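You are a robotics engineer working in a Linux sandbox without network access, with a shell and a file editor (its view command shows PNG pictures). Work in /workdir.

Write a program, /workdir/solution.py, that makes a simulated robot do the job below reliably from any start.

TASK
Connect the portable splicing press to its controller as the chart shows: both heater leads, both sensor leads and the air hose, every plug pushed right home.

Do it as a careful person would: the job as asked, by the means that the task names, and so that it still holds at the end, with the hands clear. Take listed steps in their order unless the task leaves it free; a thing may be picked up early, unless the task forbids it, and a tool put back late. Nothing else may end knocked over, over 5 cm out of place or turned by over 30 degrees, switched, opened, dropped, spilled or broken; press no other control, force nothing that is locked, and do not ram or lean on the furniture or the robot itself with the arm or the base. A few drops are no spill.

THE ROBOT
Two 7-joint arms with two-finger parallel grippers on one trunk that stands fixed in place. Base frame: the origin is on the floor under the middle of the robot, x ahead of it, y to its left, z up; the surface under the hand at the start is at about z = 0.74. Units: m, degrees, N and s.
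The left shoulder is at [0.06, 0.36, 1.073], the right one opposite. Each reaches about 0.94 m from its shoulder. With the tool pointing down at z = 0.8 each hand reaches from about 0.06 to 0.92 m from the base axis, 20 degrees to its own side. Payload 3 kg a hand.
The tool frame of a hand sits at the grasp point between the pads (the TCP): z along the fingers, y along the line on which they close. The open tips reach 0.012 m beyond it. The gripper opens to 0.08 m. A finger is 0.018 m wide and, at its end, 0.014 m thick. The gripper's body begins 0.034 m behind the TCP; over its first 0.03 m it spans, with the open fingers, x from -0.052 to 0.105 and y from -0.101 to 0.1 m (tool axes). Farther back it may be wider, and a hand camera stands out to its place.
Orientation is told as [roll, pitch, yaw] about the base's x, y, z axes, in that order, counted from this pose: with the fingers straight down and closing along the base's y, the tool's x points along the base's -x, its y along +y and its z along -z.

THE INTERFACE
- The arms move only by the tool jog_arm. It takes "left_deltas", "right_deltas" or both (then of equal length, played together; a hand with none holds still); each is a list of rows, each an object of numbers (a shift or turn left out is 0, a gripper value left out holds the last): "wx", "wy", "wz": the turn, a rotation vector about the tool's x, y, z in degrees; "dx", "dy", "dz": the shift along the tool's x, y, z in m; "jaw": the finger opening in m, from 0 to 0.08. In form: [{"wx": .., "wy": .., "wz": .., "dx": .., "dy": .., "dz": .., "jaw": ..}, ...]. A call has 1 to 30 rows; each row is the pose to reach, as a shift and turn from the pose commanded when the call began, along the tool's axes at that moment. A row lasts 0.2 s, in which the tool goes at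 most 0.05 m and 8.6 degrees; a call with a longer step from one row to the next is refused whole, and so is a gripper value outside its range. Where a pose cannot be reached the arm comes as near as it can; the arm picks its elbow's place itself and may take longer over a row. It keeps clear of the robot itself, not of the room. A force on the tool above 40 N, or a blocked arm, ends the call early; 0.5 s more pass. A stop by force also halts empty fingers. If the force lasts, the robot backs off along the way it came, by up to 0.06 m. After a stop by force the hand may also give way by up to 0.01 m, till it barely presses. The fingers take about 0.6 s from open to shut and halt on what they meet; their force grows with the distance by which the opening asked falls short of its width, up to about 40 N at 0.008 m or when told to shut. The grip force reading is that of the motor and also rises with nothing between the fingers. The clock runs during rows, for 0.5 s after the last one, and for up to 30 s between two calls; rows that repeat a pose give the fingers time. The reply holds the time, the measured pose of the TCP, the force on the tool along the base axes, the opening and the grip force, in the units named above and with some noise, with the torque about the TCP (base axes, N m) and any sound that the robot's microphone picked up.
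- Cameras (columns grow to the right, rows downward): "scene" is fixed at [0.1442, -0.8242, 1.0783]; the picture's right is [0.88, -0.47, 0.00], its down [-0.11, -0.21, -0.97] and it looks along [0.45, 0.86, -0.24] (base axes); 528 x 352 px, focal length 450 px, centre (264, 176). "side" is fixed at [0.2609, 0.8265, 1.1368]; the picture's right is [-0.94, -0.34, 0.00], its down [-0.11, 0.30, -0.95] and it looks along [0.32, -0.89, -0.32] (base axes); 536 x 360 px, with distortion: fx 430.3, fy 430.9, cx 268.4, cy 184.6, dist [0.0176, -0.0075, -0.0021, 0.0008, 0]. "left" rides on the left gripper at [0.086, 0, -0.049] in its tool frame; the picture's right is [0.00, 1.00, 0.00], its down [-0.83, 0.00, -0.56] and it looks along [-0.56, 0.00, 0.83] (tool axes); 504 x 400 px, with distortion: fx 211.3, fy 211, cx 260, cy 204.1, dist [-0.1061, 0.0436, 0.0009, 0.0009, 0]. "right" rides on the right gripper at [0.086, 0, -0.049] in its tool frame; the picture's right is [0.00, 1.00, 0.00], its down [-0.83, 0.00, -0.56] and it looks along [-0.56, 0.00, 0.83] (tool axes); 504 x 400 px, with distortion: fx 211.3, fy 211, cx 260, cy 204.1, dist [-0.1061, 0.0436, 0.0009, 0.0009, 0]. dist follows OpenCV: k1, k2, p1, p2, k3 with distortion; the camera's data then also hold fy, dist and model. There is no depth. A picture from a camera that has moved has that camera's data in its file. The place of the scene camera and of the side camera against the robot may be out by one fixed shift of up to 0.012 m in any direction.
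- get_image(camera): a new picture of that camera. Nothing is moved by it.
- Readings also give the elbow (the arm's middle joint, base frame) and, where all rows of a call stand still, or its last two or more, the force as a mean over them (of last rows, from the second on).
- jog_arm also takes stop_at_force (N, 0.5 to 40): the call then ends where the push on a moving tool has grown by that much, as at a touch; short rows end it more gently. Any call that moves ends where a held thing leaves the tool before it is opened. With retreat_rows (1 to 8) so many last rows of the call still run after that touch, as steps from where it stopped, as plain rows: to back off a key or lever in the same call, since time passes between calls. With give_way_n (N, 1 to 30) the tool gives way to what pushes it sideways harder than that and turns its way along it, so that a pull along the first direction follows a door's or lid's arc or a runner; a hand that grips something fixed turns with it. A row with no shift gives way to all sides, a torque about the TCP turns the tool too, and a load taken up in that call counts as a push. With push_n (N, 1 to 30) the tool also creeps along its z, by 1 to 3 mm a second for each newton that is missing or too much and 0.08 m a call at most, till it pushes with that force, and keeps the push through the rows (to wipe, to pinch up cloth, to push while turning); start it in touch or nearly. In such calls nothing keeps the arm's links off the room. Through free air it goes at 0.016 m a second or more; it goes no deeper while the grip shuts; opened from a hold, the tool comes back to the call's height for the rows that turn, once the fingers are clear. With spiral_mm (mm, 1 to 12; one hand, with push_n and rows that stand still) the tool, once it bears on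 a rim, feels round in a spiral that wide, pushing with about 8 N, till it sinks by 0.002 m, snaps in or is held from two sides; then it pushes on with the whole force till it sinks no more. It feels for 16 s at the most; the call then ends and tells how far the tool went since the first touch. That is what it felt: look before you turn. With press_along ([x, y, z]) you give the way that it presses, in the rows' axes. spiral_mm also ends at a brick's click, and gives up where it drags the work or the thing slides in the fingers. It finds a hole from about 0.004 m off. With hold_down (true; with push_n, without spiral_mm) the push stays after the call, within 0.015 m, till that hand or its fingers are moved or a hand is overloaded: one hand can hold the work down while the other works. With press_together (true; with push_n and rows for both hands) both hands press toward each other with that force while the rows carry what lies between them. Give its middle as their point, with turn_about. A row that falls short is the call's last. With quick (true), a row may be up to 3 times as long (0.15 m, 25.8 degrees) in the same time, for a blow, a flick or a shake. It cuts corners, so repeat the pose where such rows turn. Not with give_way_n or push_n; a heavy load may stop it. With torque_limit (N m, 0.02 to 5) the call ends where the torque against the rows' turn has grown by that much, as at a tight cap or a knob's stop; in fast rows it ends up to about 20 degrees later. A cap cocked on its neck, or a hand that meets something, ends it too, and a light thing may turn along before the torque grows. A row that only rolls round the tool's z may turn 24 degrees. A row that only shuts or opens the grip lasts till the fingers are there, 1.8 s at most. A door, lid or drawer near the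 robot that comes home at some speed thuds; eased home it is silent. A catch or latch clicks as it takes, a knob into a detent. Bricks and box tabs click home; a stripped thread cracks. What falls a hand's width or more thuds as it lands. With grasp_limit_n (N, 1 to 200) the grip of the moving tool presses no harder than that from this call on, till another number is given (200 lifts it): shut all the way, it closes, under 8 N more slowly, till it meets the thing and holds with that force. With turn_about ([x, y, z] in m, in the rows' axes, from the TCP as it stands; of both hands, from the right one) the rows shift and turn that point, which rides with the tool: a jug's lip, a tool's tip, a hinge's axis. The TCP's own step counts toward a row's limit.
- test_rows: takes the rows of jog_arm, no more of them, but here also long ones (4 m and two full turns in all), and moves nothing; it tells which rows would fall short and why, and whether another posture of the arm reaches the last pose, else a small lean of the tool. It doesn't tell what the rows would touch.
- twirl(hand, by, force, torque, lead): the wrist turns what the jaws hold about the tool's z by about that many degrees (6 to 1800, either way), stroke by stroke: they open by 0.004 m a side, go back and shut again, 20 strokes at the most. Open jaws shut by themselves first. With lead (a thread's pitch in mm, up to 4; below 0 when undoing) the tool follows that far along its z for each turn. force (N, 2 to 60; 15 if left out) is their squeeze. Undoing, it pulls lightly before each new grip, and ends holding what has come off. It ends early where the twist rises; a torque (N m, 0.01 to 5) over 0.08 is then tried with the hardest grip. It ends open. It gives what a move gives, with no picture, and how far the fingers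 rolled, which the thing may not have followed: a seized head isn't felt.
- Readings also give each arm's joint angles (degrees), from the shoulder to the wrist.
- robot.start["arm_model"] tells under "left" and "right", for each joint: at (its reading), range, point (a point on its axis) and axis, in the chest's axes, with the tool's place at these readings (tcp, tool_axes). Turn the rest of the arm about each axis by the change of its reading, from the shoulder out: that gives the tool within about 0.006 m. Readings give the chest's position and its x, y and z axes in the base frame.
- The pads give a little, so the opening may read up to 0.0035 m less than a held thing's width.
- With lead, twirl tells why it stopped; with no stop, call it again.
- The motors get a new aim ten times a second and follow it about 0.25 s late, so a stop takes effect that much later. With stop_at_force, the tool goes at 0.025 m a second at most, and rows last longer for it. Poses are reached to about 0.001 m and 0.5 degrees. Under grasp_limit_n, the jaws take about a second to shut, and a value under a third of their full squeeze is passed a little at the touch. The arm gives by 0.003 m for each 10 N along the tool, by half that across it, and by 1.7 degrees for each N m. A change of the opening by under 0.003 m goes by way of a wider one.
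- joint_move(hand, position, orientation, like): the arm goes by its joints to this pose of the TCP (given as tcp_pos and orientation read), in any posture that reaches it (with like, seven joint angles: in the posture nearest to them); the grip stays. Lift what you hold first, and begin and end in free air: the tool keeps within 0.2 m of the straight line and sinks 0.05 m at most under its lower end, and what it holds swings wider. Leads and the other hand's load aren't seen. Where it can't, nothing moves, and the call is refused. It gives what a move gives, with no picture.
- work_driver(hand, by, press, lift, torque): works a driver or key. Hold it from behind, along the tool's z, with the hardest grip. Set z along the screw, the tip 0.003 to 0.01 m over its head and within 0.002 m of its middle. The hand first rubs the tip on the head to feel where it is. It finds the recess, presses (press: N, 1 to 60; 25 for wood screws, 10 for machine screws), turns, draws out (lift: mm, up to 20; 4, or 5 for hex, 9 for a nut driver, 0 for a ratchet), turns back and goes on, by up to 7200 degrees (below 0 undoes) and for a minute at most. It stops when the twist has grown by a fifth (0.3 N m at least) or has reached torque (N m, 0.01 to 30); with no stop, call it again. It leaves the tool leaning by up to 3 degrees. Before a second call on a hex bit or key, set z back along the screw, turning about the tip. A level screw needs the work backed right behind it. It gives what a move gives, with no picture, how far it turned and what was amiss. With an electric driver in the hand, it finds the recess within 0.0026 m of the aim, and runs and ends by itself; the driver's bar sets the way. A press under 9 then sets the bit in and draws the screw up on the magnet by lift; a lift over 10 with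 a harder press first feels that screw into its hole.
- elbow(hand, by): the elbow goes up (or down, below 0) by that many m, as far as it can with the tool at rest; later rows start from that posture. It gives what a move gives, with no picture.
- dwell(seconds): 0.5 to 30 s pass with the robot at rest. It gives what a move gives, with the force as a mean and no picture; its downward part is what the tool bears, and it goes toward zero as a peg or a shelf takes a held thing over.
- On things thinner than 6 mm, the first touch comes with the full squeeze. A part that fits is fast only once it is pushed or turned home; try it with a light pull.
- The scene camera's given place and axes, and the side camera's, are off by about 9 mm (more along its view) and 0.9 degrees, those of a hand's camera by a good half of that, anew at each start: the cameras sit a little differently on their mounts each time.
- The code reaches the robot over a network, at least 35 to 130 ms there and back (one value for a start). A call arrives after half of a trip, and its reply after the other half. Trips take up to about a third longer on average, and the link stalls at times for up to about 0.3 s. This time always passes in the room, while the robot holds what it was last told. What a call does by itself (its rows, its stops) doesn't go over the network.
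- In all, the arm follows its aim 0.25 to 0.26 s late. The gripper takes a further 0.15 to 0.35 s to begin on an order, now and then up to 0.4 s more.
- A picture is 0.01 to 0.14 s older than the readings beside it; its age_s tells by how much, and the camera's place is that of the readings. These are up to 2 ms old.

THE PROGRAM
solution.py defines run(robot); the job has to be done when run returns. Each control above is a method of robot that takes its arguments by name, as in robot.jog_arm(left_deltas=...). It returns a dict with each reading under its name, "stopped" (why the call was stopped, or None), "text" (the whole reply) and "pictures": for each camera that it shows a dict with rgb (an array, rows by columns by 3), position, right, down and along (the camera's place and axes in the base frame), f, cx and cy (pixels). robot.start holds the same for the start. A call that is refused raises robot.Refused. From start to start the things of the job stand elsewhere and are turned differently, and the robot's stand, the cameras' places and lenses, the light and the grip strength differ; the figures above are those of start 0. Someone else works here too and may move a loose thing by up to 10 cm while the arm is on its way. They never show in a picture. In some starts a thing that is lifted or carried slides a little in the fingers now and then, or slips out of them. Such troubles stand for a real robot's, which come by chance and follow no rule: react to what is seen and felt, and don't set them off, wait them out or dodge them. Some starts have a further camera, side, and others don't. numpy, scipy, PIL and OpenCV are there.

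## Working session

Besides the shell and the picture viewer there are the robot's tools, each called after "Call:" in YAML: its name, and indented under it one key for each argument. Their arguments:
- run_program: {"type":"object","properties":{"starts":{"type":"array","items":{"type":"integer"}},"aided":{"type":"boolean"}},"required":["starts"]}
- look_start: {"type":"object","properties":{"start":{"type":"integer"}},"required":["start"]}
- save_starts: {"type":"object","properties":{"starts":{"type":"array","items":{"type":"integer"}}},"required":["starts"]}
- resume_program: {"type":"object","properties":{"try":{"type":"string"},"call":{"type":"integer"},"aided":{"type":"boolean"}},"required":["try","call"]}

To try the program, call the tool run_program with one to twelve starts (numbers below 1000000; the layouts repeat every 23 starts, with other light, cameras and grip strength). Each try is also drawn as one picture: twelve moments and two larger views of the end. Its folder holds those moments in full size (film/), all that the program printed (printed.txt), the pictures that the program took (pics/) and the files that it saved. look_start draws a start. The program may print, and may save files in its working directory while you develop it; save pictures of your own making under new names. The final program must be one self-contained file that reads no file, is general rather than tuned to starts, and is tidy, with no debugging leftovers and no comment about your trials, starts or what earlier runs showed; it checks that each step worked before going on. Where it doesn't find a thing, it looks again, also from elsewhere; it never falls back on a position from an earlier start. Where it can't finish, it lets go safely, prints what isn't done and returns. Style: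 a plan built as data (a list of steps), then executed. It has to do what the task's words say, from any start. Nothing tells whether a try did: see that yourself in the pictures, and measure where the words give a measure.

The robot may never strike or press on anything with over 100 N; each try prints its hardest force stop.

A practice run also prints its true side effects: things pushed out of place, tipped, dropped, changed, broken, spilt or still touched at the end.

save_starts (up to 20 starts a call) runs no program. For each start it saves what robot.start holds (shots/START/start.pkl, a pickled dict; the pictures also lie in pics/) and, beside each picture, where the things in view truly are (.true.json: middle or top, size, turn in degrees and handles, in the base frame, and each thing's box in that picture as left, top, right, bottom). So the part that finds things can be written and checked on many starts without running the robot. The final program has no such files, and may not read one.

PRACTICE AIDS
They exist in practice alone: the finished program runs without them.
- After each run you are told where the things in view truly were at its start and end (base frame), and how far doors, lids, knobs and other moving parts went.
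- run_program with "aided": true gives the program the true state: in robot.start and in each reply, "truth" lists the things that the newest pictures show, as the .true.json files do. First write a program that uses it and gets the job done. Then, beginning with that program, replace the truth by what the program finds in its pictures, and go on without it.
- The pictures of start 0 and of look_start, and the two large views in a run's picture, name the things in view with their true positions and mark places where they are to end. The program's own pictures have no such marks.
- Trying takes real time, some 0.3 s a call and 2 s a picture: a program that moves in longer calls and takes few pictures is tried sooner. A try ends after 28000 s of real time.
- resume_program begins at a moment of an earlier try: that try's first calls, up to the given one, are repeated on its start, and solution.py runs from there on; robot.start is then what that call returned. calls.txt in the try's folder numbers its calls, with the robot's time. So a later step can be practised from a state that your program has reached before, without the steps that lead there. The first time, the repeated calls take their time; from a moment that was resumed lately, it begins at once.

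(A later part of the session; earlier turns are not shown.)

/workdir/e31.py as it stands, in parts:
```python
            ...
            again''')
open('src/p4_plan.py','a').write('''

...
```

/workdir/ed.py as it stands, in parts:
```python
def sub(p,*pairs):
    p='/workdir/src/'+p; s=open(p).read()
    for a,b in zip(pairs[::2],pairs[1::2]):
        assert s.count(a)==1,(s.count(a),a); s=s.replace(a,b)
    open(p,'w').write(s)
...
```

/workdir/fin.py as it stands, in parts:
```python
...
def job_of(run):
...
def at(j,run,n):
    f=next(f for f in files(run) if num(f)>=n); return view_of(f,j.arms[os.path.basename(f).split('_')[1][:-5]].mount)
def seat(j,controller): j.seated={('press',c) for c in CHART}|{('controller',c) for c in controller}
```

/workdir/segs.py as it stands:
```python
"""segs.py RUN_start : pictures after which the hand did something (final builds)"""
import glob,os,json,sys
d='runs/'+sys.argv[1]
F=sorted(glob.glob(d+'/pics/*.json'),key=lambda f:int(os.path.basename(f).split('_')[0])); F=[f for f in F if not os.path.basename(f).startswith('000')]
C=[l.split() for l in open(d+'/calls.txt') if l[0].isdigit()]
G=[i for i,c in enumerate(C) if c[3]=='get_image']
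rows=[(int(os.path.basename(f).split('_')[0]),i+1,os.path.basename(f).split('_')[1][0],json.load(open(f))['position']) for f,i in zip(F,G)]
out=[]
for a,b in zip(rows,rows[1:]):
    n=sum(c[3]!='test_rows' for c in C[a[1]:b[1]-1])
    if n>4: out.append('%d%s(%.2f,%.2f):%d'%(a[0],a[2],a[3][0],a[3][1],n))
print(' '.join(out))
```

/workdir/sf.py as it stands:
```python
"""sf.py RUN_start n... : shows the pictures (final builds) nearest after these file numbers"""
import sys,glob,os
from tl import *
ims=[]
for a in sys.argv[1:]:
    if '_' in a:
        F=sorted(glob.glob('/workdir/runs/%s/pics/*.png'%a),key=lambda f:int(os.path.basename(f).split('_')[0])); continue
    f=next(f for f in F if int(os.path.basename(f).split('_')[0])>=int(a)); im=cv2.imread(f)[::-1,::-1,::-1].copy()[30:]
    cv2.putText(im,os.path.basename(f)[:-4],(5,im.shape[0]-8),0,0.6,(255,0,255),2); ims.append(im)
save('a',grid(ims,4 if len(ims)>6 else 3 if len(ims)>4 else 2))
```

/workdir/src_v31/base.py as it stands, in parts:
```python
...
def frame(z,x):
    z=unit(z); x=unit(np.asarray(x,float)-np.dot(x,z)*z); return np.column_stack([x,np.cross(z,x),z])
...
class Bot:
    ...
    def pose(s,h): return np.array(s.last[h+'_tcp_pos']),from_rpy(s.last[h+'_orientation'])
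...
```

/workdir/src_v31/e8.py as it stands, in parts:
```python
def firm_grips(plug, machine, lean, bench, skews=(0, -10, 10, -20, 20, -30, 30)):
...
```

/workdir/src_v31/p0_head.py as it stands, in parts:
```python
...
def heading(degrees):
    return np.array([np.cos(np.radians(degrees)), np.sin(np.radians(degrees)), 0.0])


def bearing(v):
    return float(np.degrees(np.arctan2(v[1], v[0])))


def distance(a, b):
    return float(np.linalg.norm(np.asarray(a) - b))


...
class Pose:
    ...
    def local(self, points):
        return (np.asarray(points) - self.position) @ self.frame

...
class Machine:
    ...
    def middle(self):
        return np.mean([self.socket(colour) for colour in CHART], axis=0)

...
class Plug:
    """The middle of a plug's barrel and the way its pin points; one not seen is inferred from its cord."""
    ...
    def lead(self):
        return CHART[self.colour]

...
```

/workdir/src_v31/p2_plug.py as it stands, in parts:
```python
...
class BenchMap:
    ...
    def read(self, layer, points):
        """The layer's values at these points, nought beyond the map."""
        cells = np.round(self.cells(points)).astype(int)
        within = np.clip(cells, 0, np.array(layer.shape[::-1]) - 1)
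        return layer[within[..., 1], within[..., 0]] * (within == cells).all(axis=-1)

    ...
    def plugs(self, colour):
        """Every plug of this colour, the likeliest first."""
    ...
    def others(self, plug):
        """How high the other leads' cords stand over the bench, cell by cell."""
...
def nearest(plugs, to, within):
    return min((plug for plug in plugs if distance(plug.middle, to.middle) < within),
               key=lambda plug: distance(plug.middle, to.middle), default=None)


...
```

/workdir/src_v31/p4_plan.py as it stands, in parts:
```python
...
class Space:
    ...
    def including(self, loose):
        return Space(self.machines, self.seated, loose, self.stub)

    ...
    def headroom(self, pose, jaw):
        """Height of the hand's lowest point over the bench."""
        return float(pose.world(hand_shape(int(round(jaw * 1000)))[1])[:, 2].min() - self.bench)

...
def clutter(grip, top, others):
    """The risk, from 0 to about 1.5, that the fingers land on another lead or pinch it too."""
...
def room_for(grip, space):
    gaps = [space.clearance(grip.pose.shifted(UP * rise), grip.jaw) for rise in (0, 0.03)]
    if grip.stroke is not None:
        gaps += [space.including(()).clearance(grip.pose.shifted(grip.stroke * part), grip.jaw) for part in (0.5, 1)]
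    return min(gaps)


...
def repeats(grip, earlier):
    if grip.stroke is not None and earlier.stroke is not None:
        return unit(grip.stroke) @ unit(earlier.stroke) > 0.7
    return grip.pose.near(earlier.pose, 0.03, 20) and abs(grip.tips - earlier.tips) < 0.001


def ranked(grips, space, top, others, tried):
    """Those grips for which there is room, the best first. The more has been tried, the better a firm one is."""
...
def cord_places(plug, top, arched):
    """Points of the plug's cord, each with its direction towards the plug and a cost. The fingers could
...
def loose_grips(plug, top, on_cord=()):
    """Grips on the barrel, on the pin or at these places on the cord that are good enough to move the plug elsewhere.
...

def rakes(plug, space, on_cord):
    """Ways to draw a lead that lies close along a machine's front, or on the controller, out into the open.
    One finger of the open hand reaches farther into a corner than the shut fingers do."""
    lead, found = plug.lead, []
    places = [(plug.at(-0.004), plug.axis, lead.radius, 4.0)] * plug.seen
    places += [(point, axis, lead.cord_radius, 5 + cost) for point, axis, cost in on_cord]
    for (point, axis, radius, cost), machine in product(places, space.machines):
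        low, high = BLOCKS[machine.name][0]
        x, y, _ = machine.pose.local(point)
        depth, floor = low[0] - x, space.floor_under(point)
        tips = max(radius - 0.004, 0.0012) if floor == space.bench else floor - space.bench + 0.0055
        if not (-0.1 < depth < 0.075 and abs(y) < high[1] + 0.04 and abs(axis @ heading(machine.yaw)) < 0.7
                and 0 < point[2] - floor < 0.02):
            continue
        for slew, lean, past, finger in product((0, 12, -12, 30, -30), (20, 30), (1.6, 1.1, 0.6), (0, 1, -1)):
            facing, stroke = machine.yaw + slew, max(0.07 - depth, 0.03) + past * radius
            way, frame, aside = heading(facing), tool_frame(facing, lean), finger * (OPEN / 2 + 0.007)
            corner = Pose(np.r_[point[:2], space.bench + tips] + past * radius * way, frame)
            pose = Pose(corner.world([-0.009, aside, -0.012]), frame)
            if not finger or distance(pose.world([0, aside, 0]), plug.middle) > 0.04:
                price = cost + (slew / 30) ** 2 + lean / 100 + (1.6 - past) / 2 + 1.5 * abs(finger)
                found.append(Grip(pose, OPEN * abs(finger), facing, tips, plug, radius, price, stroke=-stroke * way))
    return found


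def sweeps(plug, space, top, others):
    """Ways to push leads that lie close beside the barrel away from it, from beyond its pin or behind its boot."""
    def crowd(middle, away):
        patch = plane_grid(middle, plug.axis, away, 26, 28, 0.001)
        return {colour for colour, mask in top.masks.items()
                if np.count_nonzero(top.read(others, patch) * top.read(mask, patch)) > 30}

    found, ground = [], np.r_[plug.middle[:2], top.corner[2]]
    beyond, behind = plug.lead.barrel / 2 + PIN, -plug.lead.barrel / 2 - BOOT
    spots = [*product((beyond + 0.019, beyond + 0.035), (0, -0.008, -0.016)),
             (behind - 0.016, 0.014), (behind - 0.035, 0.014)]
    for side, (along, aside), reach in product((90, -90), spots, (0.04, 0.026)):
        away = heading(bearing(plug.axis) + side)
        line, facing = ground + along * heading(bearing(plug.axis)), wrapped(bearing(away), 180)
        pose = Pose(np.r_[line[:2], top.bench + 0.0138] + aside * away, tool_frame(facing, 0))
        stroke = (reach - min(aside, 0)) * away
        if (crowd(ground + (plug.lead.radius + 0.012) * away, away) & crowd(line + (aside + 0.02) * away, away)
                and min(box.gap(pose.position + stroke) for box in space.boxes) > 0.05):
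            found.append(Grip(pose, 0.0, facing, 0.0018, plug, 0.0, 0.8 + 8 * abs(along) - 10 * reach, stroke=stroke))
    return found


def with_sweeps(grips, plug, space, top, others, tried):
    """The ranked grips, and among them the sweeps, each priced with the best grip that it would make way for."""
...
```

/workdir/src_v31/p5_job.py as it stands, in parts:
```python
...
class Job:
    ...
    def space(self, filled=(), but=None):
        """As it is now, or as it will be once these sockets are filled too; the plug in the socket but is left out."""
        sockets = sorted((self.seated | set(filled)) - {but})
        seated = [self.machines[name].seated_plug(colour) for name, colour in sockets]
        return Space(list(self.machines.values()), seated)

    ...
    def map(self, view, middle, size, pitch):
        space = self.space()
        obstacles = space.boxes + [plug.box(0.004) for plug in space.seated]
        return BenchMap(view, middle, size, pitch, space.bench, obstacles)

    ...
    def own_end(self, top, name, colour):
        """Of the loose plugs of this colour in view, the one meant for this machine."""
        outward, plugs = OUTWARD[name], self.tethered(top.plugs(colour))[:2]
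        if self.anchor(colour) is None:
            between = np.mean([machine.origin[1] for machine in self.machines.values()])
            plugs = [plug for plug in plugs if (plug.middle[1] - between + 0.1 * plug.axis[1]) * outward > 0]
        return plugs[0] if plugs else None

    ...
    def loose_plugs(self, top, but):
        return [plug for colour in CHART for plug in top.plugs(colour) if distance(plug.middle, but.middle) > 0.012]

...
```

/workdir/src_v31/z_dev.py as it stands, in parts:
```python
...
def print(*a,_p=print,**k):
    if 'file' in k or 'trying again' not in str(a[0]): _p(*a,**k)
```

View /workdir/v/a.png

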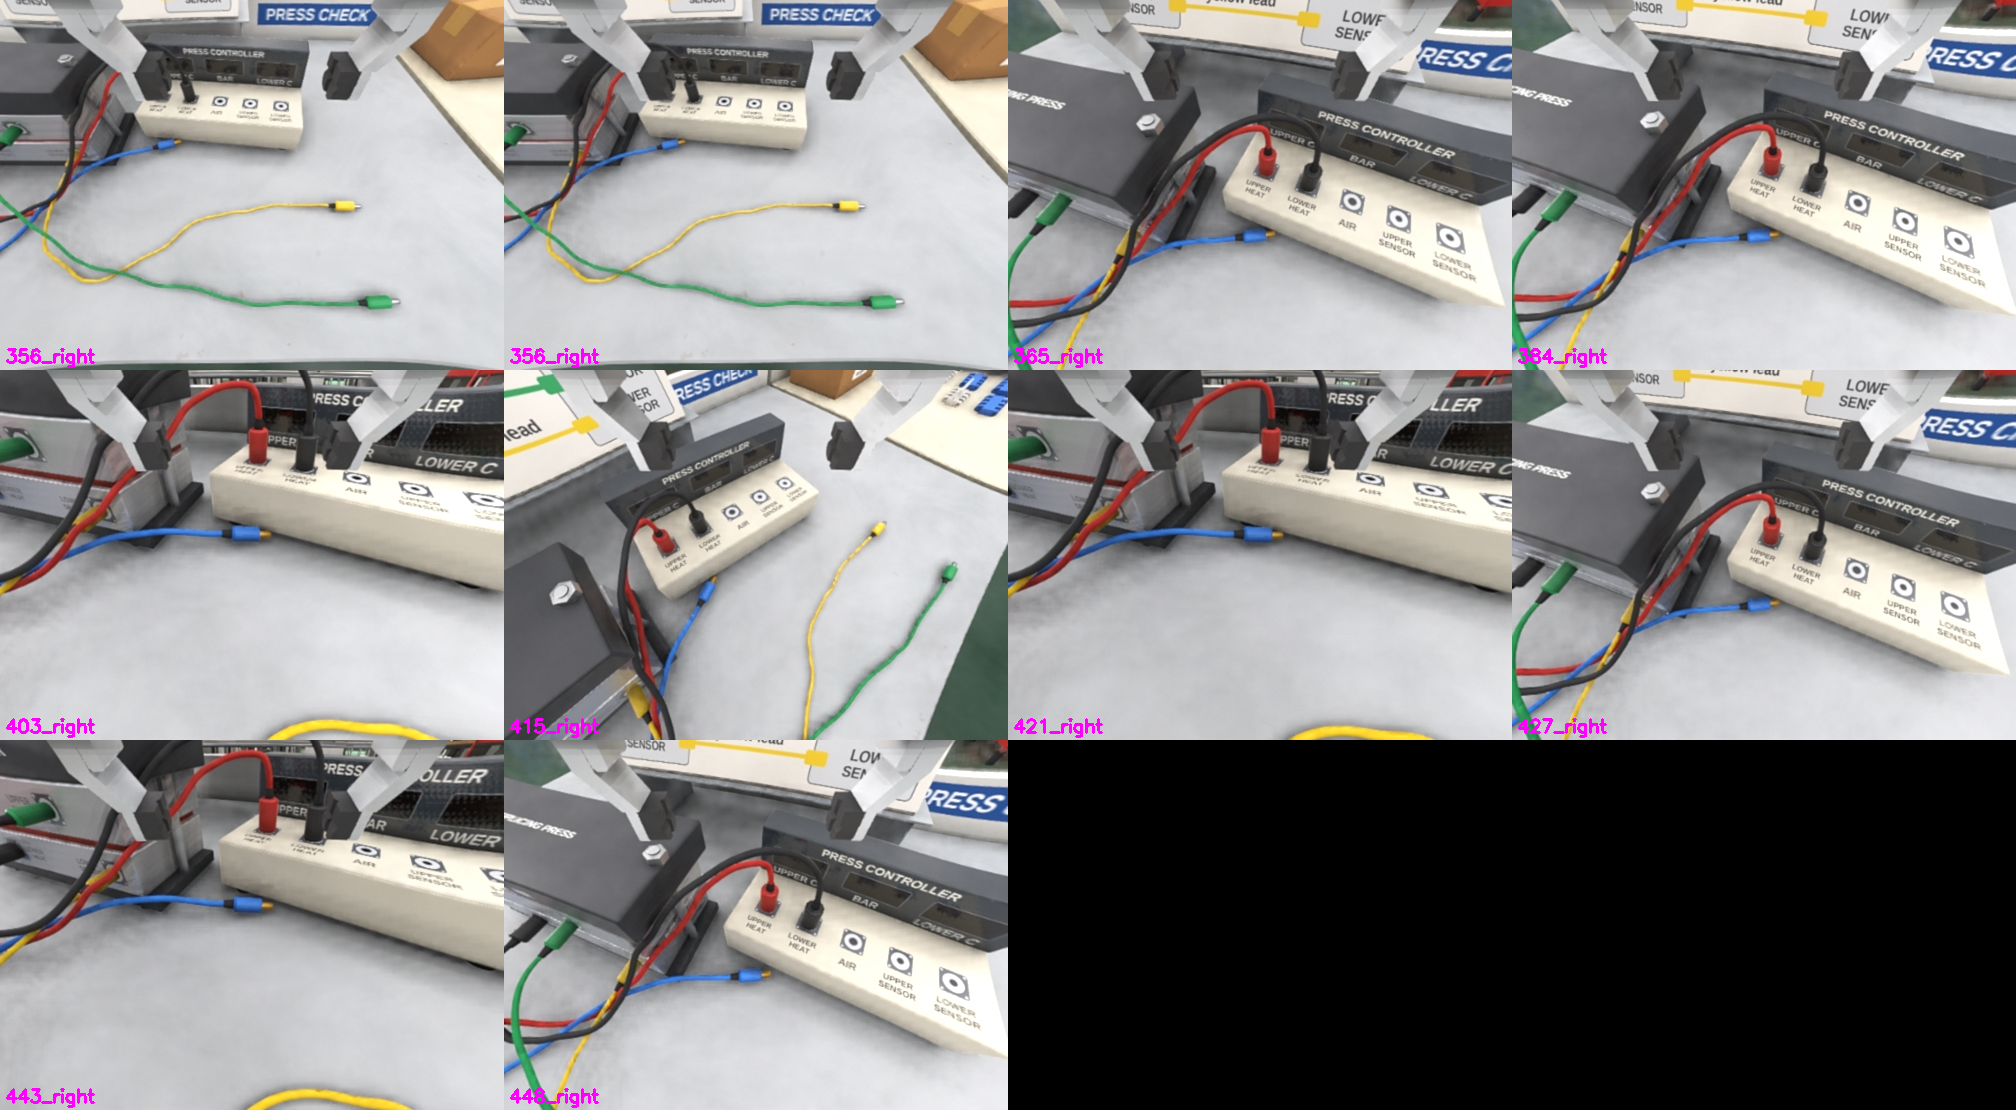

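```bash
cd /workdir; cat > chk4.py <<'EOF'
from fin import *
run='033_start170'; j=job_of(run)
for n,cs in ((286,['red']),(324,['red']),(365,['red','black']),(384,['red','black']),(427,['red','black']),(448,['red','black'])):
    seat(j,cs); v=at(j,run,n)
    near=j.map(v,np.array([0.79,-0.14,0.748]),(0.3,0.3),0.0006); P=near.plugs('blue')
    if not P: print(n,'none'); continue
    plug=P[0]; space=j.space(); m=j.machines['controller']
    on=list(cord_places(plug,near,cs))
    G=loose_grips(plug,near,on); R=rakes(plug,space,on)
    print(n,m.pose.local(plug.middle),round(bearing(plug.axis)-m.yaw),len(on),len(G),len(R), 'press', j.machines['press'].pose.local(plug.middle))
    for S in (G,R):
        for g in sorted(S,key=lambda g:-room_for(g,space))[:3]:
            print('   %.1f mm face %.0f lean %.0f jaw %.0f r %.1f head %.1f'%(room_for(g,space)*1e3,g.facing-m.yaw,np.degrees(np.arcsin(g.pose.frame[:,2]@heading(g.facing))),g.jaw*1e3,g.radius*1e3,space.headroom(g.pose,g.jaw)*1e3),m.pose.local(g.pose.position))
EOF
python chk4.py
```

```text
286 [-0.0645  0.0911  0.008 ] -58 6 257 557 press [ 0.0443 -0.2324  0.008 ]
   -10.6 mm face 4 lean 30 jaw 43 r 3.5 head 0.8 [-0.1495  0.2081  0.0157]
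   -12.9 mm face 4 lean 18 jaw 43 r 3.5 head 0.8 [-0.1477  0.2082  0.015 ]
   -13.7 mm face -16 lean 30 jaw 28 r 3.5 head 0.8 [-0.1493  0.2095  0.0157]
   -1.8 mm face 0 lean 30 jaw 80 r 8.0 head 4.0 [-0.06    0.0475  0.0189]
   -2.8 mm face -12 lean 30 jaw 80 r 8.0 head 4.0 [-0.07    0.0472  0.0189]
   -3.1 mm face 0 lean 20 jaw 80 r 8.0 head 4.0 [-0.0575  0.0475  0.0184]
324 [-0.0644  0.0912  0.008 ] -59 6 265 484 press [ 0.0444 -0.2323  0.008 ]
   -9.1 mm face 3 lean 30 jaw 44 r 3.5 head 0.8 [-0.1474  0.2073  0.0157]
   -13.1 mm face 96 lean 30 jaw 43 r 3.5 head 0.8 [-0.1042  0.1593  0.0157]
   -14.5 mm face 3 lean 18 jaw 44 r 3.5 head 0.8 [-0.1456  0.2074  0.015 ]
   -1.9 mm face 0 lean 30 jaw 80 r 8.0 head 4.0 [-0.0599  0.0477  0.0189]
   -2.9 mm face -12 lean 30 jaw 80 r 8.0 head 4.0 [-0.0698  0.0473  0.0189]
   -3.2 mm face 0 lean 20 jaw 80 r 8.0 head 4.0 [-0.0574  0.0477  0.0184]
365 [-0.0643  0.0917  0.008 ] -61 6 261 557 press [ 0.0446 -0.2318  0.008 ]
   -6.7 mm face 7 lean 30 jaw 44 r 3.5 head 0.8 [-0.1513  0.2075  0.0157]
   -9.3 mm face 7 lean 18 jaw 44 r 3.5 head 0.8 [-0.1496  0.2077  0.015 ]
   -12.2 mm face -13 lean 30 jaw 29 r 3.5 head 0.8 [-0.1513  0.2089  0.0157]
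   -2.2 mm face 0 lean 30 jaw 80 r 8.0 head 4.0 [-0.0596  0.0482  0.0189]
   -3.2 mm face -12 lean 30 jaw 80 r 8.0 head 4.0 [-0.0695  0.0479  0.0189]
   -3.5 mm face 0 lean 20 jaw 80 r 8.0 head 4.0 [-0.0571  0.0482  0.0184]
384 [-0.0644  0.0913  0.008 ] -60 6 265 556 press [ 0.0444 -0.2322  0.008 ]
   -7.8 mm face 5 lean 30 jaw 44 r 3.5 head 0.8 [-0.1519  0.2079  0.0157]
   -9.7 mm face 5 lean 18 jaw 44 r 3.5 head 0.8 [-0.1502  0.2081  0.015 ]
   -12.0 mm face -3 lean 30 jaw 43 r 3.5 head 0.8 [-0.1367  0.1956  0.0157]
   -2.0 mm face 0 lean 30 jaw 80 r 8.0 head 4.0 [-0.0598  0.0477  0.0189]
   -3.0 mm face -12 lean 30 jaw 80 r 8.0 head 4.0 [-0.0697  0.0474  0.0189]
   -3.3 mm face 0 lean 20 jaw 80 r 8.0 head 4.0 [-0.0573  0.0477  0.0184]
427 [-0.0644  0.0913  0.008 ] -60 6 261 558 press [ 0.0444 -0.2322  0.008 ]
   -8.1 mm face 6 lean 30 jaw 44 r 3.5 head 0.8 [-0.1505  0.2067  0.0157]
   -10.4 mm face 6 lean 18 jaw 44 r 3.5 head 0.8 [-0.1487  0.2069  0.015 ]
   -11.9 mm face -14 lean 30 jaw 29 r 3.5 head 0.8 [-0.1504  0.2081  0.0157]
   -2.0 mm face 0 lean 30 jaw 80 r 8.0 head 4.0 [-0.0598  0.0478  0.0189]
   -3.0 mm face -12 lean 30 jaw 80 r 8.0 head 4.0 [-0.0697  0.0475  0.0189]
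   -3.3 mm face 0 lean 20 jaw 80 r 8.0 head 4.0 [-0.0572  0.0478  0.0184]
448 [-0.0702  0.0932  0.008 ] -59 5 233 635 press [ 0.0389 -0.2296  0.008 ]
   -10.1 mm face 2 lean 30 jaw 43 r 3.5 head 0.8 [-0.1502  0.205   0.0157]
   -12.8 mm face -5 lean 30 jaw 44 r 3.5 head 0.8 [-0.135   0.1925  0.0157]
   -13.4 mm face 2 lean 18 jaw 43 r 3.5 head 0.8 [-0.1484  0.205   0.015 ]
   3.8 mm face 0 lean 30 jaw 80 r 8.0 head 4.0 [-0.0656  0.0497  0.0189]
   2.8 mm face -12 lean 30 jaw 80 r 8.0 head 4.0 [-0.0756  0.0493  0.0189]
   2.5 mm face 0 lean 20 jaw 80 r 8.0 head 4.0 [-0.0631  0.0497  0.0184]
```

```bash
cd /workdir; python segs.py 032_start156; python segs.py 032_start159; python segs.py 032_start150; cat > chk5.py <<'EOF'
from fin import *
import inspect
src=open('src/p4_plan.py').read(); a=src.index('def rakes'); b=src.index('def sweeps'); s=src[a:b]
s=s.replace("places = [(plug.at(-0.004), plug.axis, lead.radius, 4.0)] * plug.seen","places = [(plug.at(along), plug.axis, lead.radius, cost) for along, cost in ((-0.004, 4.0), (-0.012, 4.5))] * plug.seen").replace("(1.6, 1.1, 0.6)","(1.6, 1.1, 0.6, 0.1)")
exec(s)
run='033_start170'; j=job_of(run)
for n,cs in ((286,['red']),(365,['red','black']),(448,['red','black'])):
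    seat(j,cs); v=at(j,run,n)
    near=j.map(v,np.array([0.79,-0.14,0.748]),(0.3,0.3),0.0006); plug=near.plugs('blue')[0]; space=j.space(); m=j.machines['controller']
    on=list(cord_places(plug,near,cs)); t=time.time(); R=ranked(rakes(plug,space,on),space,near,near.others(plug),[]); print(n,len(R),time.time()-t)
    for g in R[:5]:
        print('   %.1f mm cost %.1f face %.0f lean %.0f jaw %.0f r %.1f'%(room_for(g,space)*1e3,g.cost,g.facing-m.yaw,np.degrees(np.arcsin(g.pose.frame[:,2]@heading(g.facing))),g.jaw*1e3,g.radius*1e3),m.pose.local(g.pose.position))
EOF
python chk5.py
```

```text
45l(0.60,0.17):11 72l(0.54,0.16):15 104l(0.46,0.11):11 136l(0.46,0.12):11 158l(0.46,0.12):11 186l(0.46,0.12):8 204l(0.46,0.12):11 225l(0.46,0.12):11 251l(0.46,0.12):14 277l(0.47,0.15):18 306l(0.40,0.14):15 332l(0.47,0.15):13 357l(0.45,0.16):17 384l(0.52,0.32):20 415l(0.51,0.15):14 440l(0.45,0.14):19 470l(0.57,0.35):11 491l(0.57,0.35):19 521r(0.50,-0.23):9 538r(0.50,-0.22):9 556r(0.50,-0.23):20 595r(0.44,-0.29):15 620r(0.56,-0.33):12 644r(0.46,-0.30):21 675r(0.43,-0.38):22 707r(0.52,-0.45):15
45l(0.58,0.42):12 72l(0.44,0.36):15 101l(0.58,0.32):14 129l(0.50,0.42):21 163l(0.54,0.32):21 197l(0.58,0.41):15 224l(0.55,0.44):24 267r(0.57,-0.08):8 285r(0.55,-0.18):11 305r(0.57,-0.08):10 324r(0.57,-0.08):10 343r(0.56,-0.18):7 359r(0.56,-0.08):11 379r(0.56,-0.08):10 398r(0.56,-0.08):19 427r(0.64,-0.09):8 445r(0.58,-0.04):15 471r(0.48,-0.14):21 504r(0.59,-0.10):15 529r(0.43,-0.22):23 563r(0.52,-0.03):16
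43l(0.44,0.24):8 64l(0.50,0.21):14 94l(0.44,0.25):16 125l(0.47,0.34):19 157l(0.44,0.35):19 188l(0.44,0.20):15 215l(0.61,0.42):13 240l(0.55,0.42):28 286r(0.60,-0.12):19 317r(0.44,-0.24):10 336r(0.45,-0.24):28 377r(0.44,-0.27):10 404r(0.44,-0.27):10 422r(0.43,-0.27):11 442r(0.43,-0.26):18 471r(0.47,-0.28):22 507r(0.56,-0.26):13 534r(0.53,-0.28):23 579r(0.60,-0.32):14
286 6 1.8289179801940918
   5.1 mm cost 7.5 face 0 lean 20 jaw 80 r 8.0 [-0.0657  0.0543  0.0184]
   6.5 mm cost 7.6 face 0 lean 30 jaw 80 r 8.0 [-0.0683  0.0543  0.0189]
   2.2 mm cost 13.3 face 0 lean 30 jaw 80 r 8.0 [-0.064   0.0475  0.0189]
   1.1 mm cost 13.5 face 0 lean 20 jaw 80 r 8.0 [-0.0617  0.0543  0.0184]
   1.1 mm cost 13.5 face -12 lean 30 jaw 80 r 8.0 [-0.0739  0.048   0.0189]
365 4 1.7748799324035645
   4.4 mm cost 7.6 face 0 lean 20 jaw 80 r 8.0 [-0.065   0.0552  0.0184]
   5.8 mm cost 7.6 face 0 lean 30 jaw 80 r 8.0 [-0.0676  0.0552  0.0189]
   1.8 mm cost 13.3 face 0 lean 30 jaw 80 r 8.0 [-0.0636  0.0482  0.0189]
   1.8 mm cost 13.6 face 0 lean 30 jaw 80 r 8.0 [-0.0636  0.0552  0.0189]
448 13 1.9558160305023193
   6.5 mm cost 7.0 face 0 lean 20 jaw 80 r 8.0 [-0.0671  0.0497  0.0184]
   7.8 mm cost 7.0 face 0 lean 30 jaw 80 r 8.0 [-0.0696  0.0497  0.0189]
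   6.6 mm cost 7.2 face 0 lean 20 jaw 80 r 8.0 [-0.0672  0.0565  0.0184]
   7.1 mm cost 7.3 face 0 lean 30 jaw 80 r 8.0 [-0.0697  0.0565  0.0189]
   7.1 mm cost 7.4 face 0 lean 20 jaw 80 r 8.0 [-0.0712  0.0565  0.0184]
```

```bash
cd /workdir; cat > chk5.py <<'EOF'
from fin import *
src=open('src/p4_plan.py').read(); a=src.index('def rakes'); b=src.index('def sweeps'); s=src[a:b]
s=s.replace("places = [(plug.at(-0.004), plug.axis, lead.radius, 4.0)] * plug.seen","places = [(plug.at(-0.004), plug.axis, lead.radius, 4.0), (plug.at(-0.012), plug.axis, lead.radius, 4.6),(plug.tail, plug.axis, lead.cord_radius, 5.0)] * plug.seen")
exec(s)
run='033_start170'; j=job_of(run)
for n,cs in ((286,['red']),(365,['red','black']),(384,['red','black']),(448,['red','black'])):
    seat(j,cs); v=at(j,run,n)
    near=j.map(v,np.array([0.79,-0.14,0.748]),(0.3,0.3),0.0006); plug=near.plugs('blue')[0]; space=j.space(); m=j.machines['controller']
    on=list(cord_places(plug,near,cs)); t=time.time(); R=ranked(rakes(plug,space,on),space,near,near.others(plug),[]); print(n,len(R),time.time()-t)
    for g in R[:5]:
        print('   %.1f mm cost %.1f face %.0f lean %.0f jaw %.0f r %.1f'%(room_for(g,space)*1e3,g.cost,g.facing-m.yaw,np.degrees(np.arcsin(g.pose.frame[:,2]@heading(g.facing))),g.jaw*1e3,g.radius*1e3),m.pose.local(g.pose.position))
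EOF
python chk5.py; python sf.py 032_start156 40 45 72 104 136 186 251 277
```

```text
286 2 1.600909948348999
   1.1 mm cost 13.6 face 0 lean 20 jaw 80 r 8.0 [-0.0617  0.0543  0.0184]
   2.5 mm cost 13.7 face 0 lean 30 jaw 80 r 8.0 [-0.0643  0.0543  0.0189]
365 1 1.7968103885650635
   1.8 mm cost 13.7 face 0 lean 30 jaw 80 r 8.0 [-0.0636  0.0552  0.0189]
384 1 1.9754316806793213
   2.0 mm cost 13.7 face 0 lean 30 jaw 80 r 8.0 [-0.0638  0.0547  0.0189]
448 7 1.8735220432281494
   6.6 mm cost 7.3 face 0 lean 20 jaw 80 r 8.0 [-0.0672  0.0565  0.0184]
   7.1 mm cost 7.4 face 0 lean 30 jaw 80 r 8.0 [-0.0697  0.0565  0.0189]
   2.5 mm cost 12.9 face 0 lean 20 jaw 80 r 8.0 [-0.0631  0.0497  0.0184]
   3.8 mm cost 13.0 face 0 lean 30 jaw 80 r 8.0 [-0.0656  0.0497  0.0189]
   2.8 mm cost 13.2 face -12 lean 30 jaw 80 r 8.0 [-0.0756  0.0493  0.0189]
```

View /workdir/v/a.png

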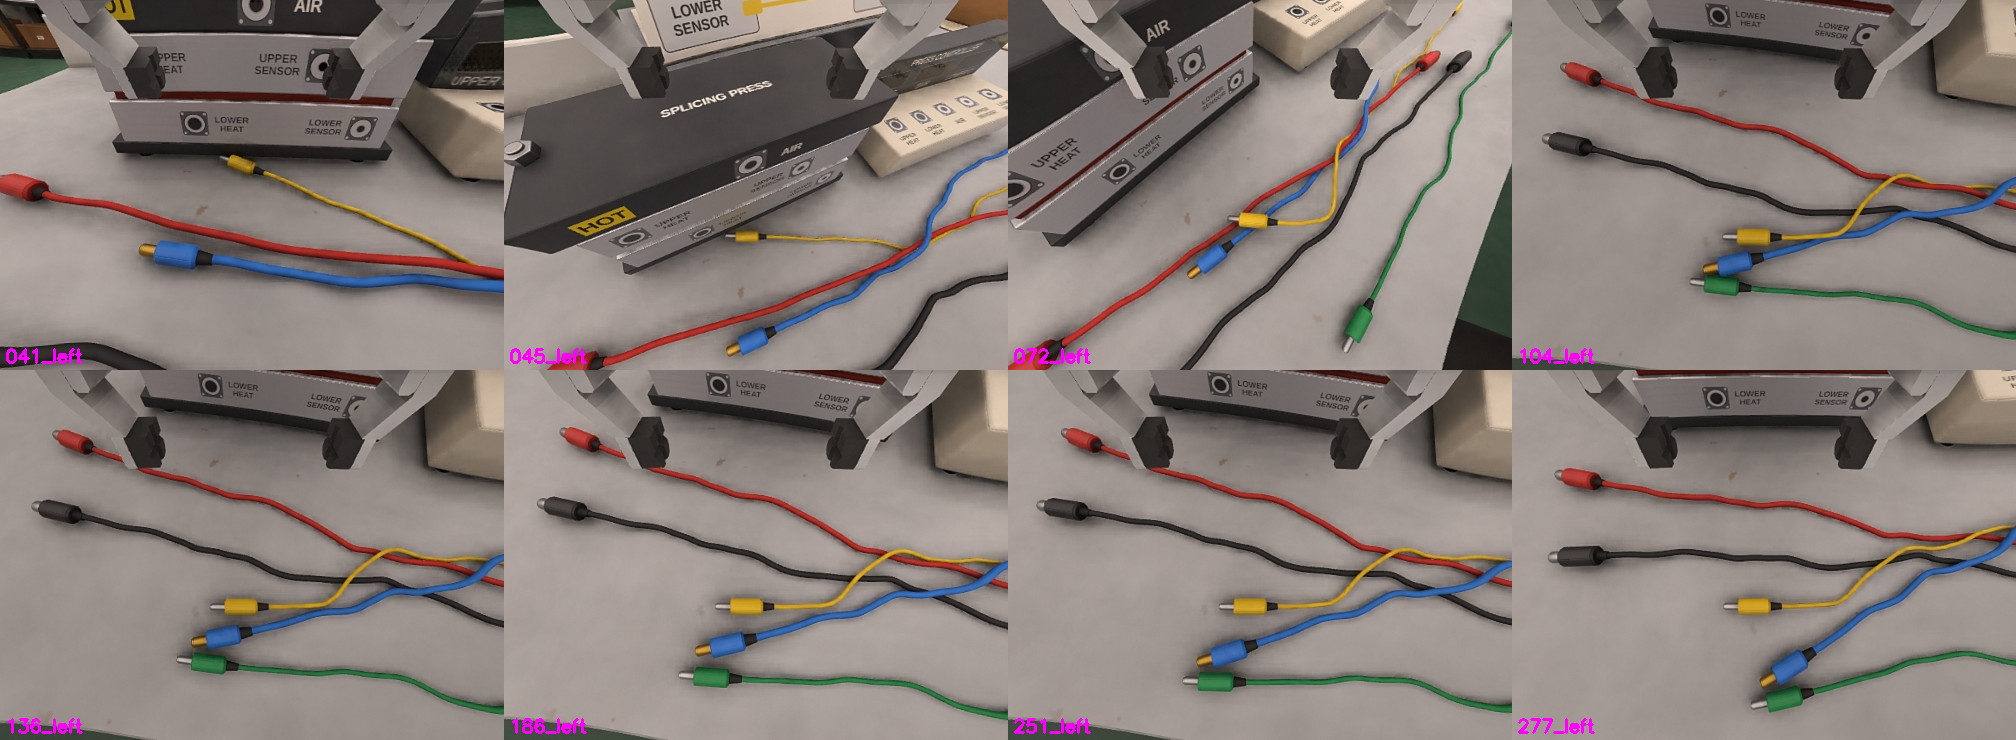

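```bash
cd /workdir; ls runs/032_start156/pics/*.png | sed 's/.*\///; s/.png//' | sort -n | tr '\n' ' ' | sed 's/_right/r/g; s/_left/l/g' | cut -c1-600; echo; awk '$1>=86 && $1<=125' runs/032_start156/calls.txt | awk '{printf "%s:%s:%s ",$1,$2,substr($4,1,3)}'; echo; python sf.py 032_start156 96 99 104 118 130 152
```

```text
000l 000r 000_scene 000_side 002r 005r 007r 009r 012r 015l 017l 020l 022l 024l 027l 030l 034r 038l 041l 045l 065l 069l 072l 097l 101l 104l 120l 122l 124l 126l 130l 133l 136l 152l 155l 158l 173l 175l 177l 179l 183l 186l 197l 201l 204l 218l 222l 225l 239l 241l 243l 245l 248l 251l 271l 274l 277l 300l 303l 306l 326l 329l 332l 350l 354l 357l 378l 381l 384l 409l 412l 415l 434l 437l 440l 463l 466l 470l 485l 488l 491l 515r 518r 521r 532r 535r 538r 550r 553r 556r 586r 589r 592r 595r 614r 617r 620r 637r 640r 644r 669r 672r 675r 701r 704r 707r 726r 729l 

86:162.8:jog 87:163.8:jog 88:164.8:jog 89:165.7:jog 90:167.4:jog 91:168.6:jog 92:170.4:jog 93:172.1:jog 94:185.7:jog 95:187.6:joi 96:187.7:get 97:189.5:jog 98:189.6:get 99:191.4:jog 100:191.4:get 101:194.3:jog 102:194.3:get 103:199.0:jog 104:201.0:jog 105:201.1:get 106:203.2:tes 107:205.3:jog 108:205.4:get 109:205.8:tes 110:207.8:jog 111:207.9:get 112:208.8:tes 113:212.3:jog 114:214.6:jog 115:215.6:jog 116:216.5:jog 117:217.5:jog 118:219.2:jog 119:220.6:jog 120:222.4:jog 121:223.6:jog 122:237.3:jog 123:242.1:joi 124:242.2:get 125:244.4:tes 
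```

View /workdir/v/a.png

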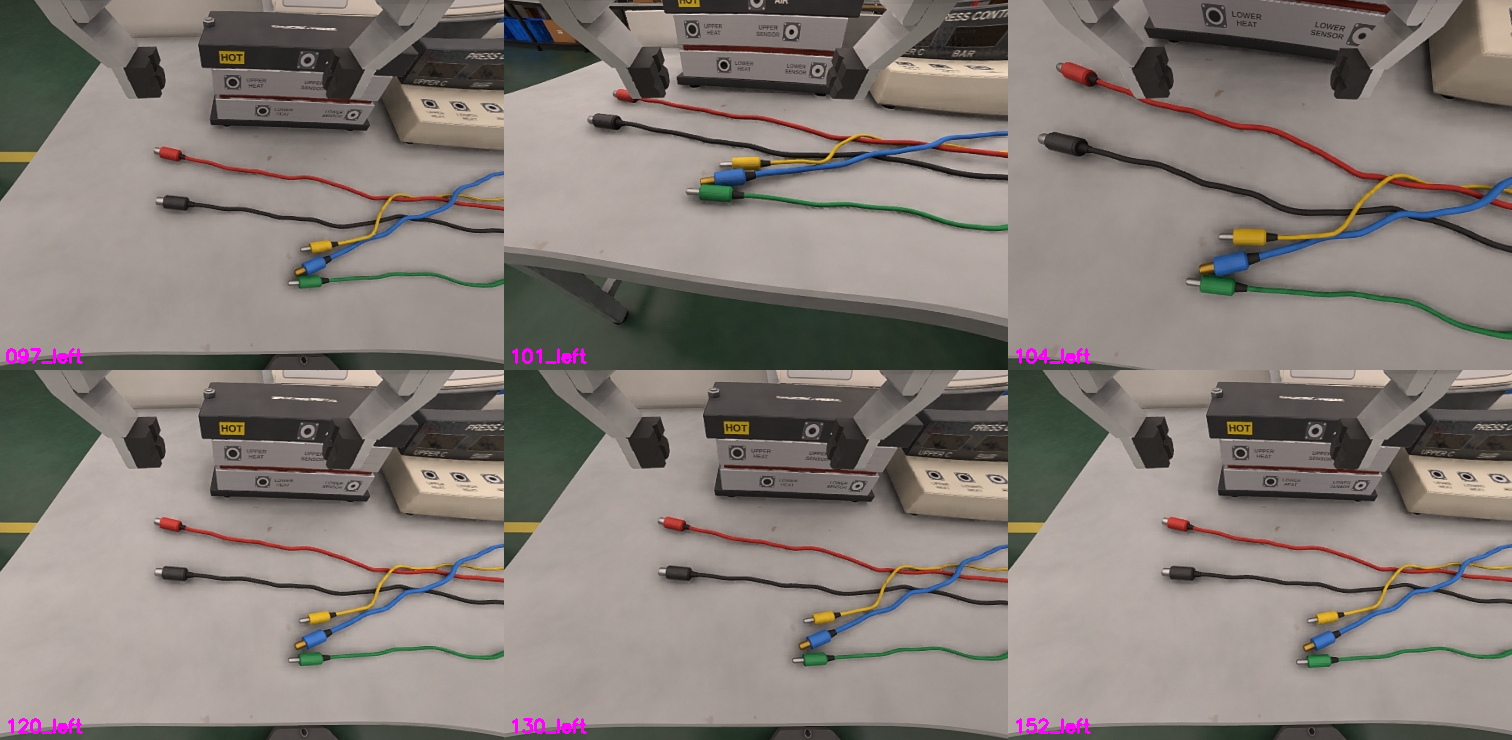

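```bash
cd /workdir; cat > chk6.py <<'EOF'
from fin import *
run='032_start156'; j=job_of(run); name='press'; m=j.machines[name]; tried=[]
class A:
    def reaches(s,*a): return True
for o,n in ((97,104),(130,136),(152,158),(179,186),(197,204)):
    v=at(j,run,o); top=j.map(v, v.eye + [0.19, 0, 0], (0.56, 0.72), 0.001); p0=j.own_end(top,name,'yellow') or Plug('yellow',plug.middle,plug.axis)
    loose=j.loose_plugs(top,p0)
    near=j.map(at(j,run,n),p0.middle,(0.3,0.3),0.0006); plug=nearest(near.plugs('yellow'),p0,0.025)
    space,others=j.space().including(loose),near.others(plug); on=list(cord_places(plug,near,[]))
    grips=loose_grips(plug,near,on)+rakes(plug,space,on)+firm_grips(plug,m,30,space.bench)
    R=with_sweeps(grips,plug,space,near,others,tried)
    print(n,plug.middle,[(p.colour,p.middle.round(3).tolist()) for p in loose if distance(p.middle,plug.middle)<0.08])
    for g in R[:4]:
        print('   gap %.1f cost %.1f face %.0f lean %.0f jaw %.0f r %.1f firm %d clutter %.2f'%(room_for(g,space)*1e3,g.cost,g.facing,np.degrees(np.arcsin(g.pose.frame[:,2]@heading(g.facing))),g.jaw*1e3,g.radius*1e3,g.firm,clutter(g,near,others)),g.pose.position,g.stroke)
    tried.append(R[0])
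EOF
python chk6.py
```

```text
104 [0.4622 0.1164 0.7466] [('blue', [0.44, 0.128, 0.748]), ('green', [0.421, 0.137, 0.747])]
   gap 23.3 cost 7.4 face -80 lean 0 jaw 16 r 2.2 firm 0 clutter 1.36 [0.4677 0.071  0.7524] None
   gap 23.3 cost 7.6 face 100 lean 0 jaw 16 r 2.2 firm 0 clutter 1.36 [0.4677 0.071  0.7524] None
   gap 20.7 cost 7.6 face -80 lean 18 jaw 16 r 2.2 firm 0 clutter 1.36 [0.4673 0.0732 0.7546] None
   gap 40.8 cost 7.7 face -75 lean 0 jaw 16 r 2.2 firm 0 clutter 1.36 [0.4721 0.0515 0.7524] None
136 [0.4627 0.118  0.7466] [('blue', [0.437, 0.128, 0.748]), ('green', [0.414, 0.137, 0.747])]
   gap 20.2 cost 7.3 face 97 lean 0 jaw 15 r 2.2 firm 0 clutter 1.30 [0.4693 0.0742 0.7524] None
   gap 19.2 cost 7.4 face 97 lean 18 jaw 15 r 2.2 firm 0 clutter 1.30 [0.4696 0.072  0.7546] None
   gap 15.9 cost 7.5 face -83 lean 30 jaw 15 r 2.2 firm 0 clutter 1.30 [0.4688 0.0783 0.7553] None
   gap 19.5 cost 7.5 face -83 lean -30 jaw 15 r 2.2 firm 0 clutter 1.30 [0.4698 0.0702 0.7553] None
158 [0.4617 0.1176 0.7466] [('blue', [0.434, 0.127, 0.748]), ('green', [0.411, 0.136, 0.747])]
   gap 15.8 cost 7.5 face -83 lean 30 jaw 15 r 2.2 firm 0 clutter 1.30 [0.4684 0.0779 0.7553] None
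   gap 19.4 cost 7.5 face -83 lean -30 jaw 15 r 2.2 firm 0 clutter 1.31 [0.4694 0.0699 0.7553] None
   gap 19.4 cost 7.6 face 97 lean 30 jaw 15 r 2.2 firm 0 clutter 1.31 [0.4694 0.0699 0.7553] None
   gap 14.6 cost 7.6 face -63 lean 18 jaw 26 r 2.2 firm 0 clutter 1.30 [0.4678 0.0759 0.7546] None
186 [0.4624 0.1176 0.7466] [('blue', [0.429, 0.128, 0.748])]
   gap 33.4 cost 7.6 face -80 lean -30 jaw 16 r 2.2 firm 0 clutter 1.29 [0.4714 0.0586 0.7553] None
   gap 40.0 cost 7.6 face -60 lean 0 jaw 26 r 2.2 firm 0 clutter 1.32 [0.4707 0.0626 0.7524] None
   gap 33.4 cost 7.8 face 100 lean 30 jaw 16 r 2.2 firm 0 clutter 1.29 [0.4714 0.0586 0.7553] None
   gap 9.2 cost 7.8 face -29 lean 0 jaw 70 r 7.0 firm 0 clutter 1.37 [0.4624 0.1176 0.7531] None
204 [0.4618 0.1182 0.7466] [('blue', [0.429, 0.127, 0.748]), ('green', [0.403, 0.136, 0.747])]
   gap 40.0 cost 7.6 face -57 lean 0 jaw 26 r 2.2 firm 0 clutter 1.29 [0.4704 0.062  0.7524] None
   gap 40.8 cost 7.7 face -60 lean 0 jaw 16 r 2.2 firm 0 clutter 1.30 [0.4765 0.043  0.7524] None
   gap 33.8 cost 7.9 face 103 lean 30 jaw 15 r 2.2 firm 0 clutter 1.29 [0.4713 0.0581 0.7553] None
   gap 24.9 cost 7.9 face 83 lean 18 jaw 26 r 2.2 firm 0 clutter 1.34 [0.4701 0.0598 0.7546] None
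```

```bash
cd /workdir; python sf.py 032_start159 267 285 305 324 343 359 379 398
```

```text
(no output)
```

View /workdir/v/a.png

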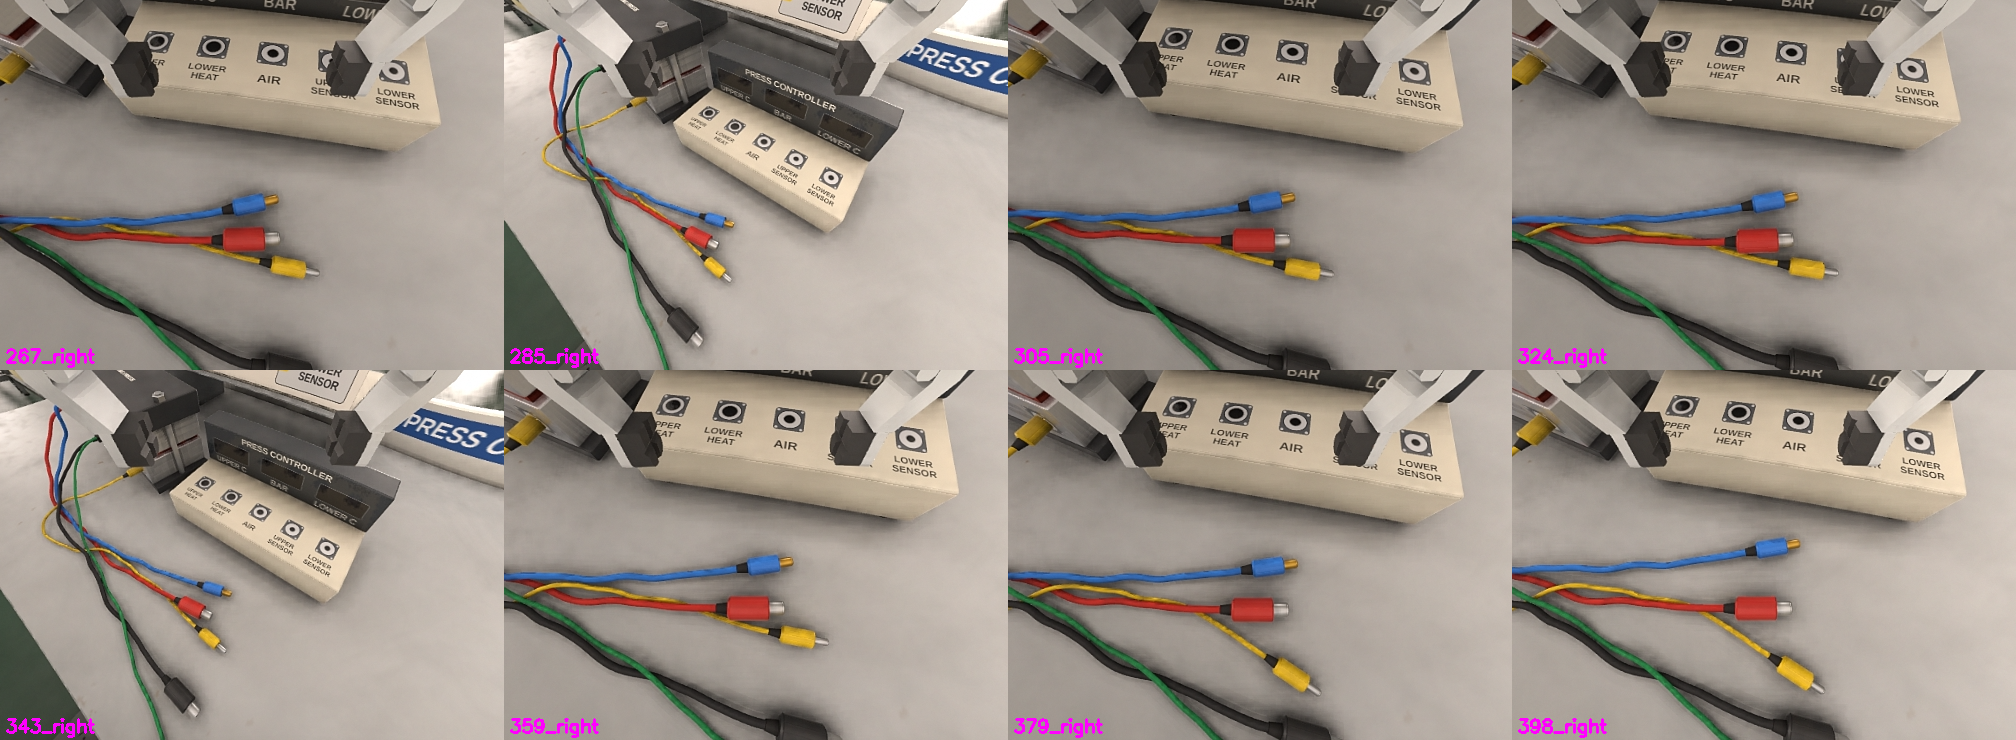

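```bash
cd /workdir; cat > e32.py <<'EOF'
from ed import *
sub('p4_plan.py',
'''    return grip.pose.near(earlier.pose, 0.03, 20) and abs(grip.tips - earlier.tips) < 0.001
''',
'''    turned = 360 if grip.radius == earlier.radius == grip.aligned.lead.cord_radius else 20
    return grip.pose.near(earlier.pose, 0.03, turned) and abs(grip.tips - earlier.tips) < 0.001
''',
'''    places = [(plug.at(-0.004), plug.axis, lead.radius, 4.0)] * plug.seen
''',
'''    places = [(plug.at(-back), plug.axis, lead.radius, 3.5 + 125 * back) for back in (0.004, 0.012) if plug.seen]
''')
EOF
python e32.py; python chk6.py | cut -c1-130 | grep -A1 '^[0-9]' | grep gap; sed -i 's/^s=s.replace.*//' chk5.py; python chk5.py | head -8; awk 'length>120' src/p*.py; python mk.py final; rm -rf src_v32; cp -r src src_v32; cp solution.py solution_v32_final.py; python -c "print([(s,s%23) for s in (193,179,182,186,233,173,176,177,184,188,181,216)])"
```

```text
   gap 23.3 cost 7.4 face -80 lean 0 jaw 16 r 2.2 firm 0 clutter 1.36 [0.4677 0.071  0.7524] None
   gap 10.7 cost 8.0 face -29 lean 0 jaw 70 r 7.0 firm 0 clutter 1.46 [0.4627 0.118  0.7531] None
   gap 45.4 cost 8.0 face -40 lean 0 jaw 16 r 2.2 firm 0 clutter 1.27 [0.4966 0.0234 0.7524] None
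   gap 9.1 cost 8.1 face -29 lean -30 jaw 70 r 7.0 firm 0 clutter 1.36 [0.4659 0.1157 0.756 ] None
   gap 7.0 cost 8.3 face -29 lean 30 jaw 70 r 7.0 firm 0 clutter 1.39 [0.4583 0.1201 0.756 ] None
286 2 1.308305025100708
   1.1 mm cost 14.0 face 0 lean 20 jaw 80 r 8.0 [-0.0617  0.0543  0.0184]
   2.5 mm cost 14.1 face 0 lean 30 jaw 80 r 8.0 [-0.0643  0.0543  0.0189]
365 1 1.3323676586151123
   1.8 mm cost 14.1 face 0 lean 30 jaw 80 r 8.0 [-0.0636  0.0552  0.0189]
384 1 1.9305298328399658
   2.0 mm cost 14.1 face 0 lean 30 jaw 80 r 8.0 [-0.0638  0.0547  0.0189]
448 7 1.8045661449432373
[(193, 9), (179, 18), (182, 21), (186, 2), (233, 3), (173, 12), (176, 15), (177, 16), (184, 0), (188, 4), (181, 20), (216, 9)]
```

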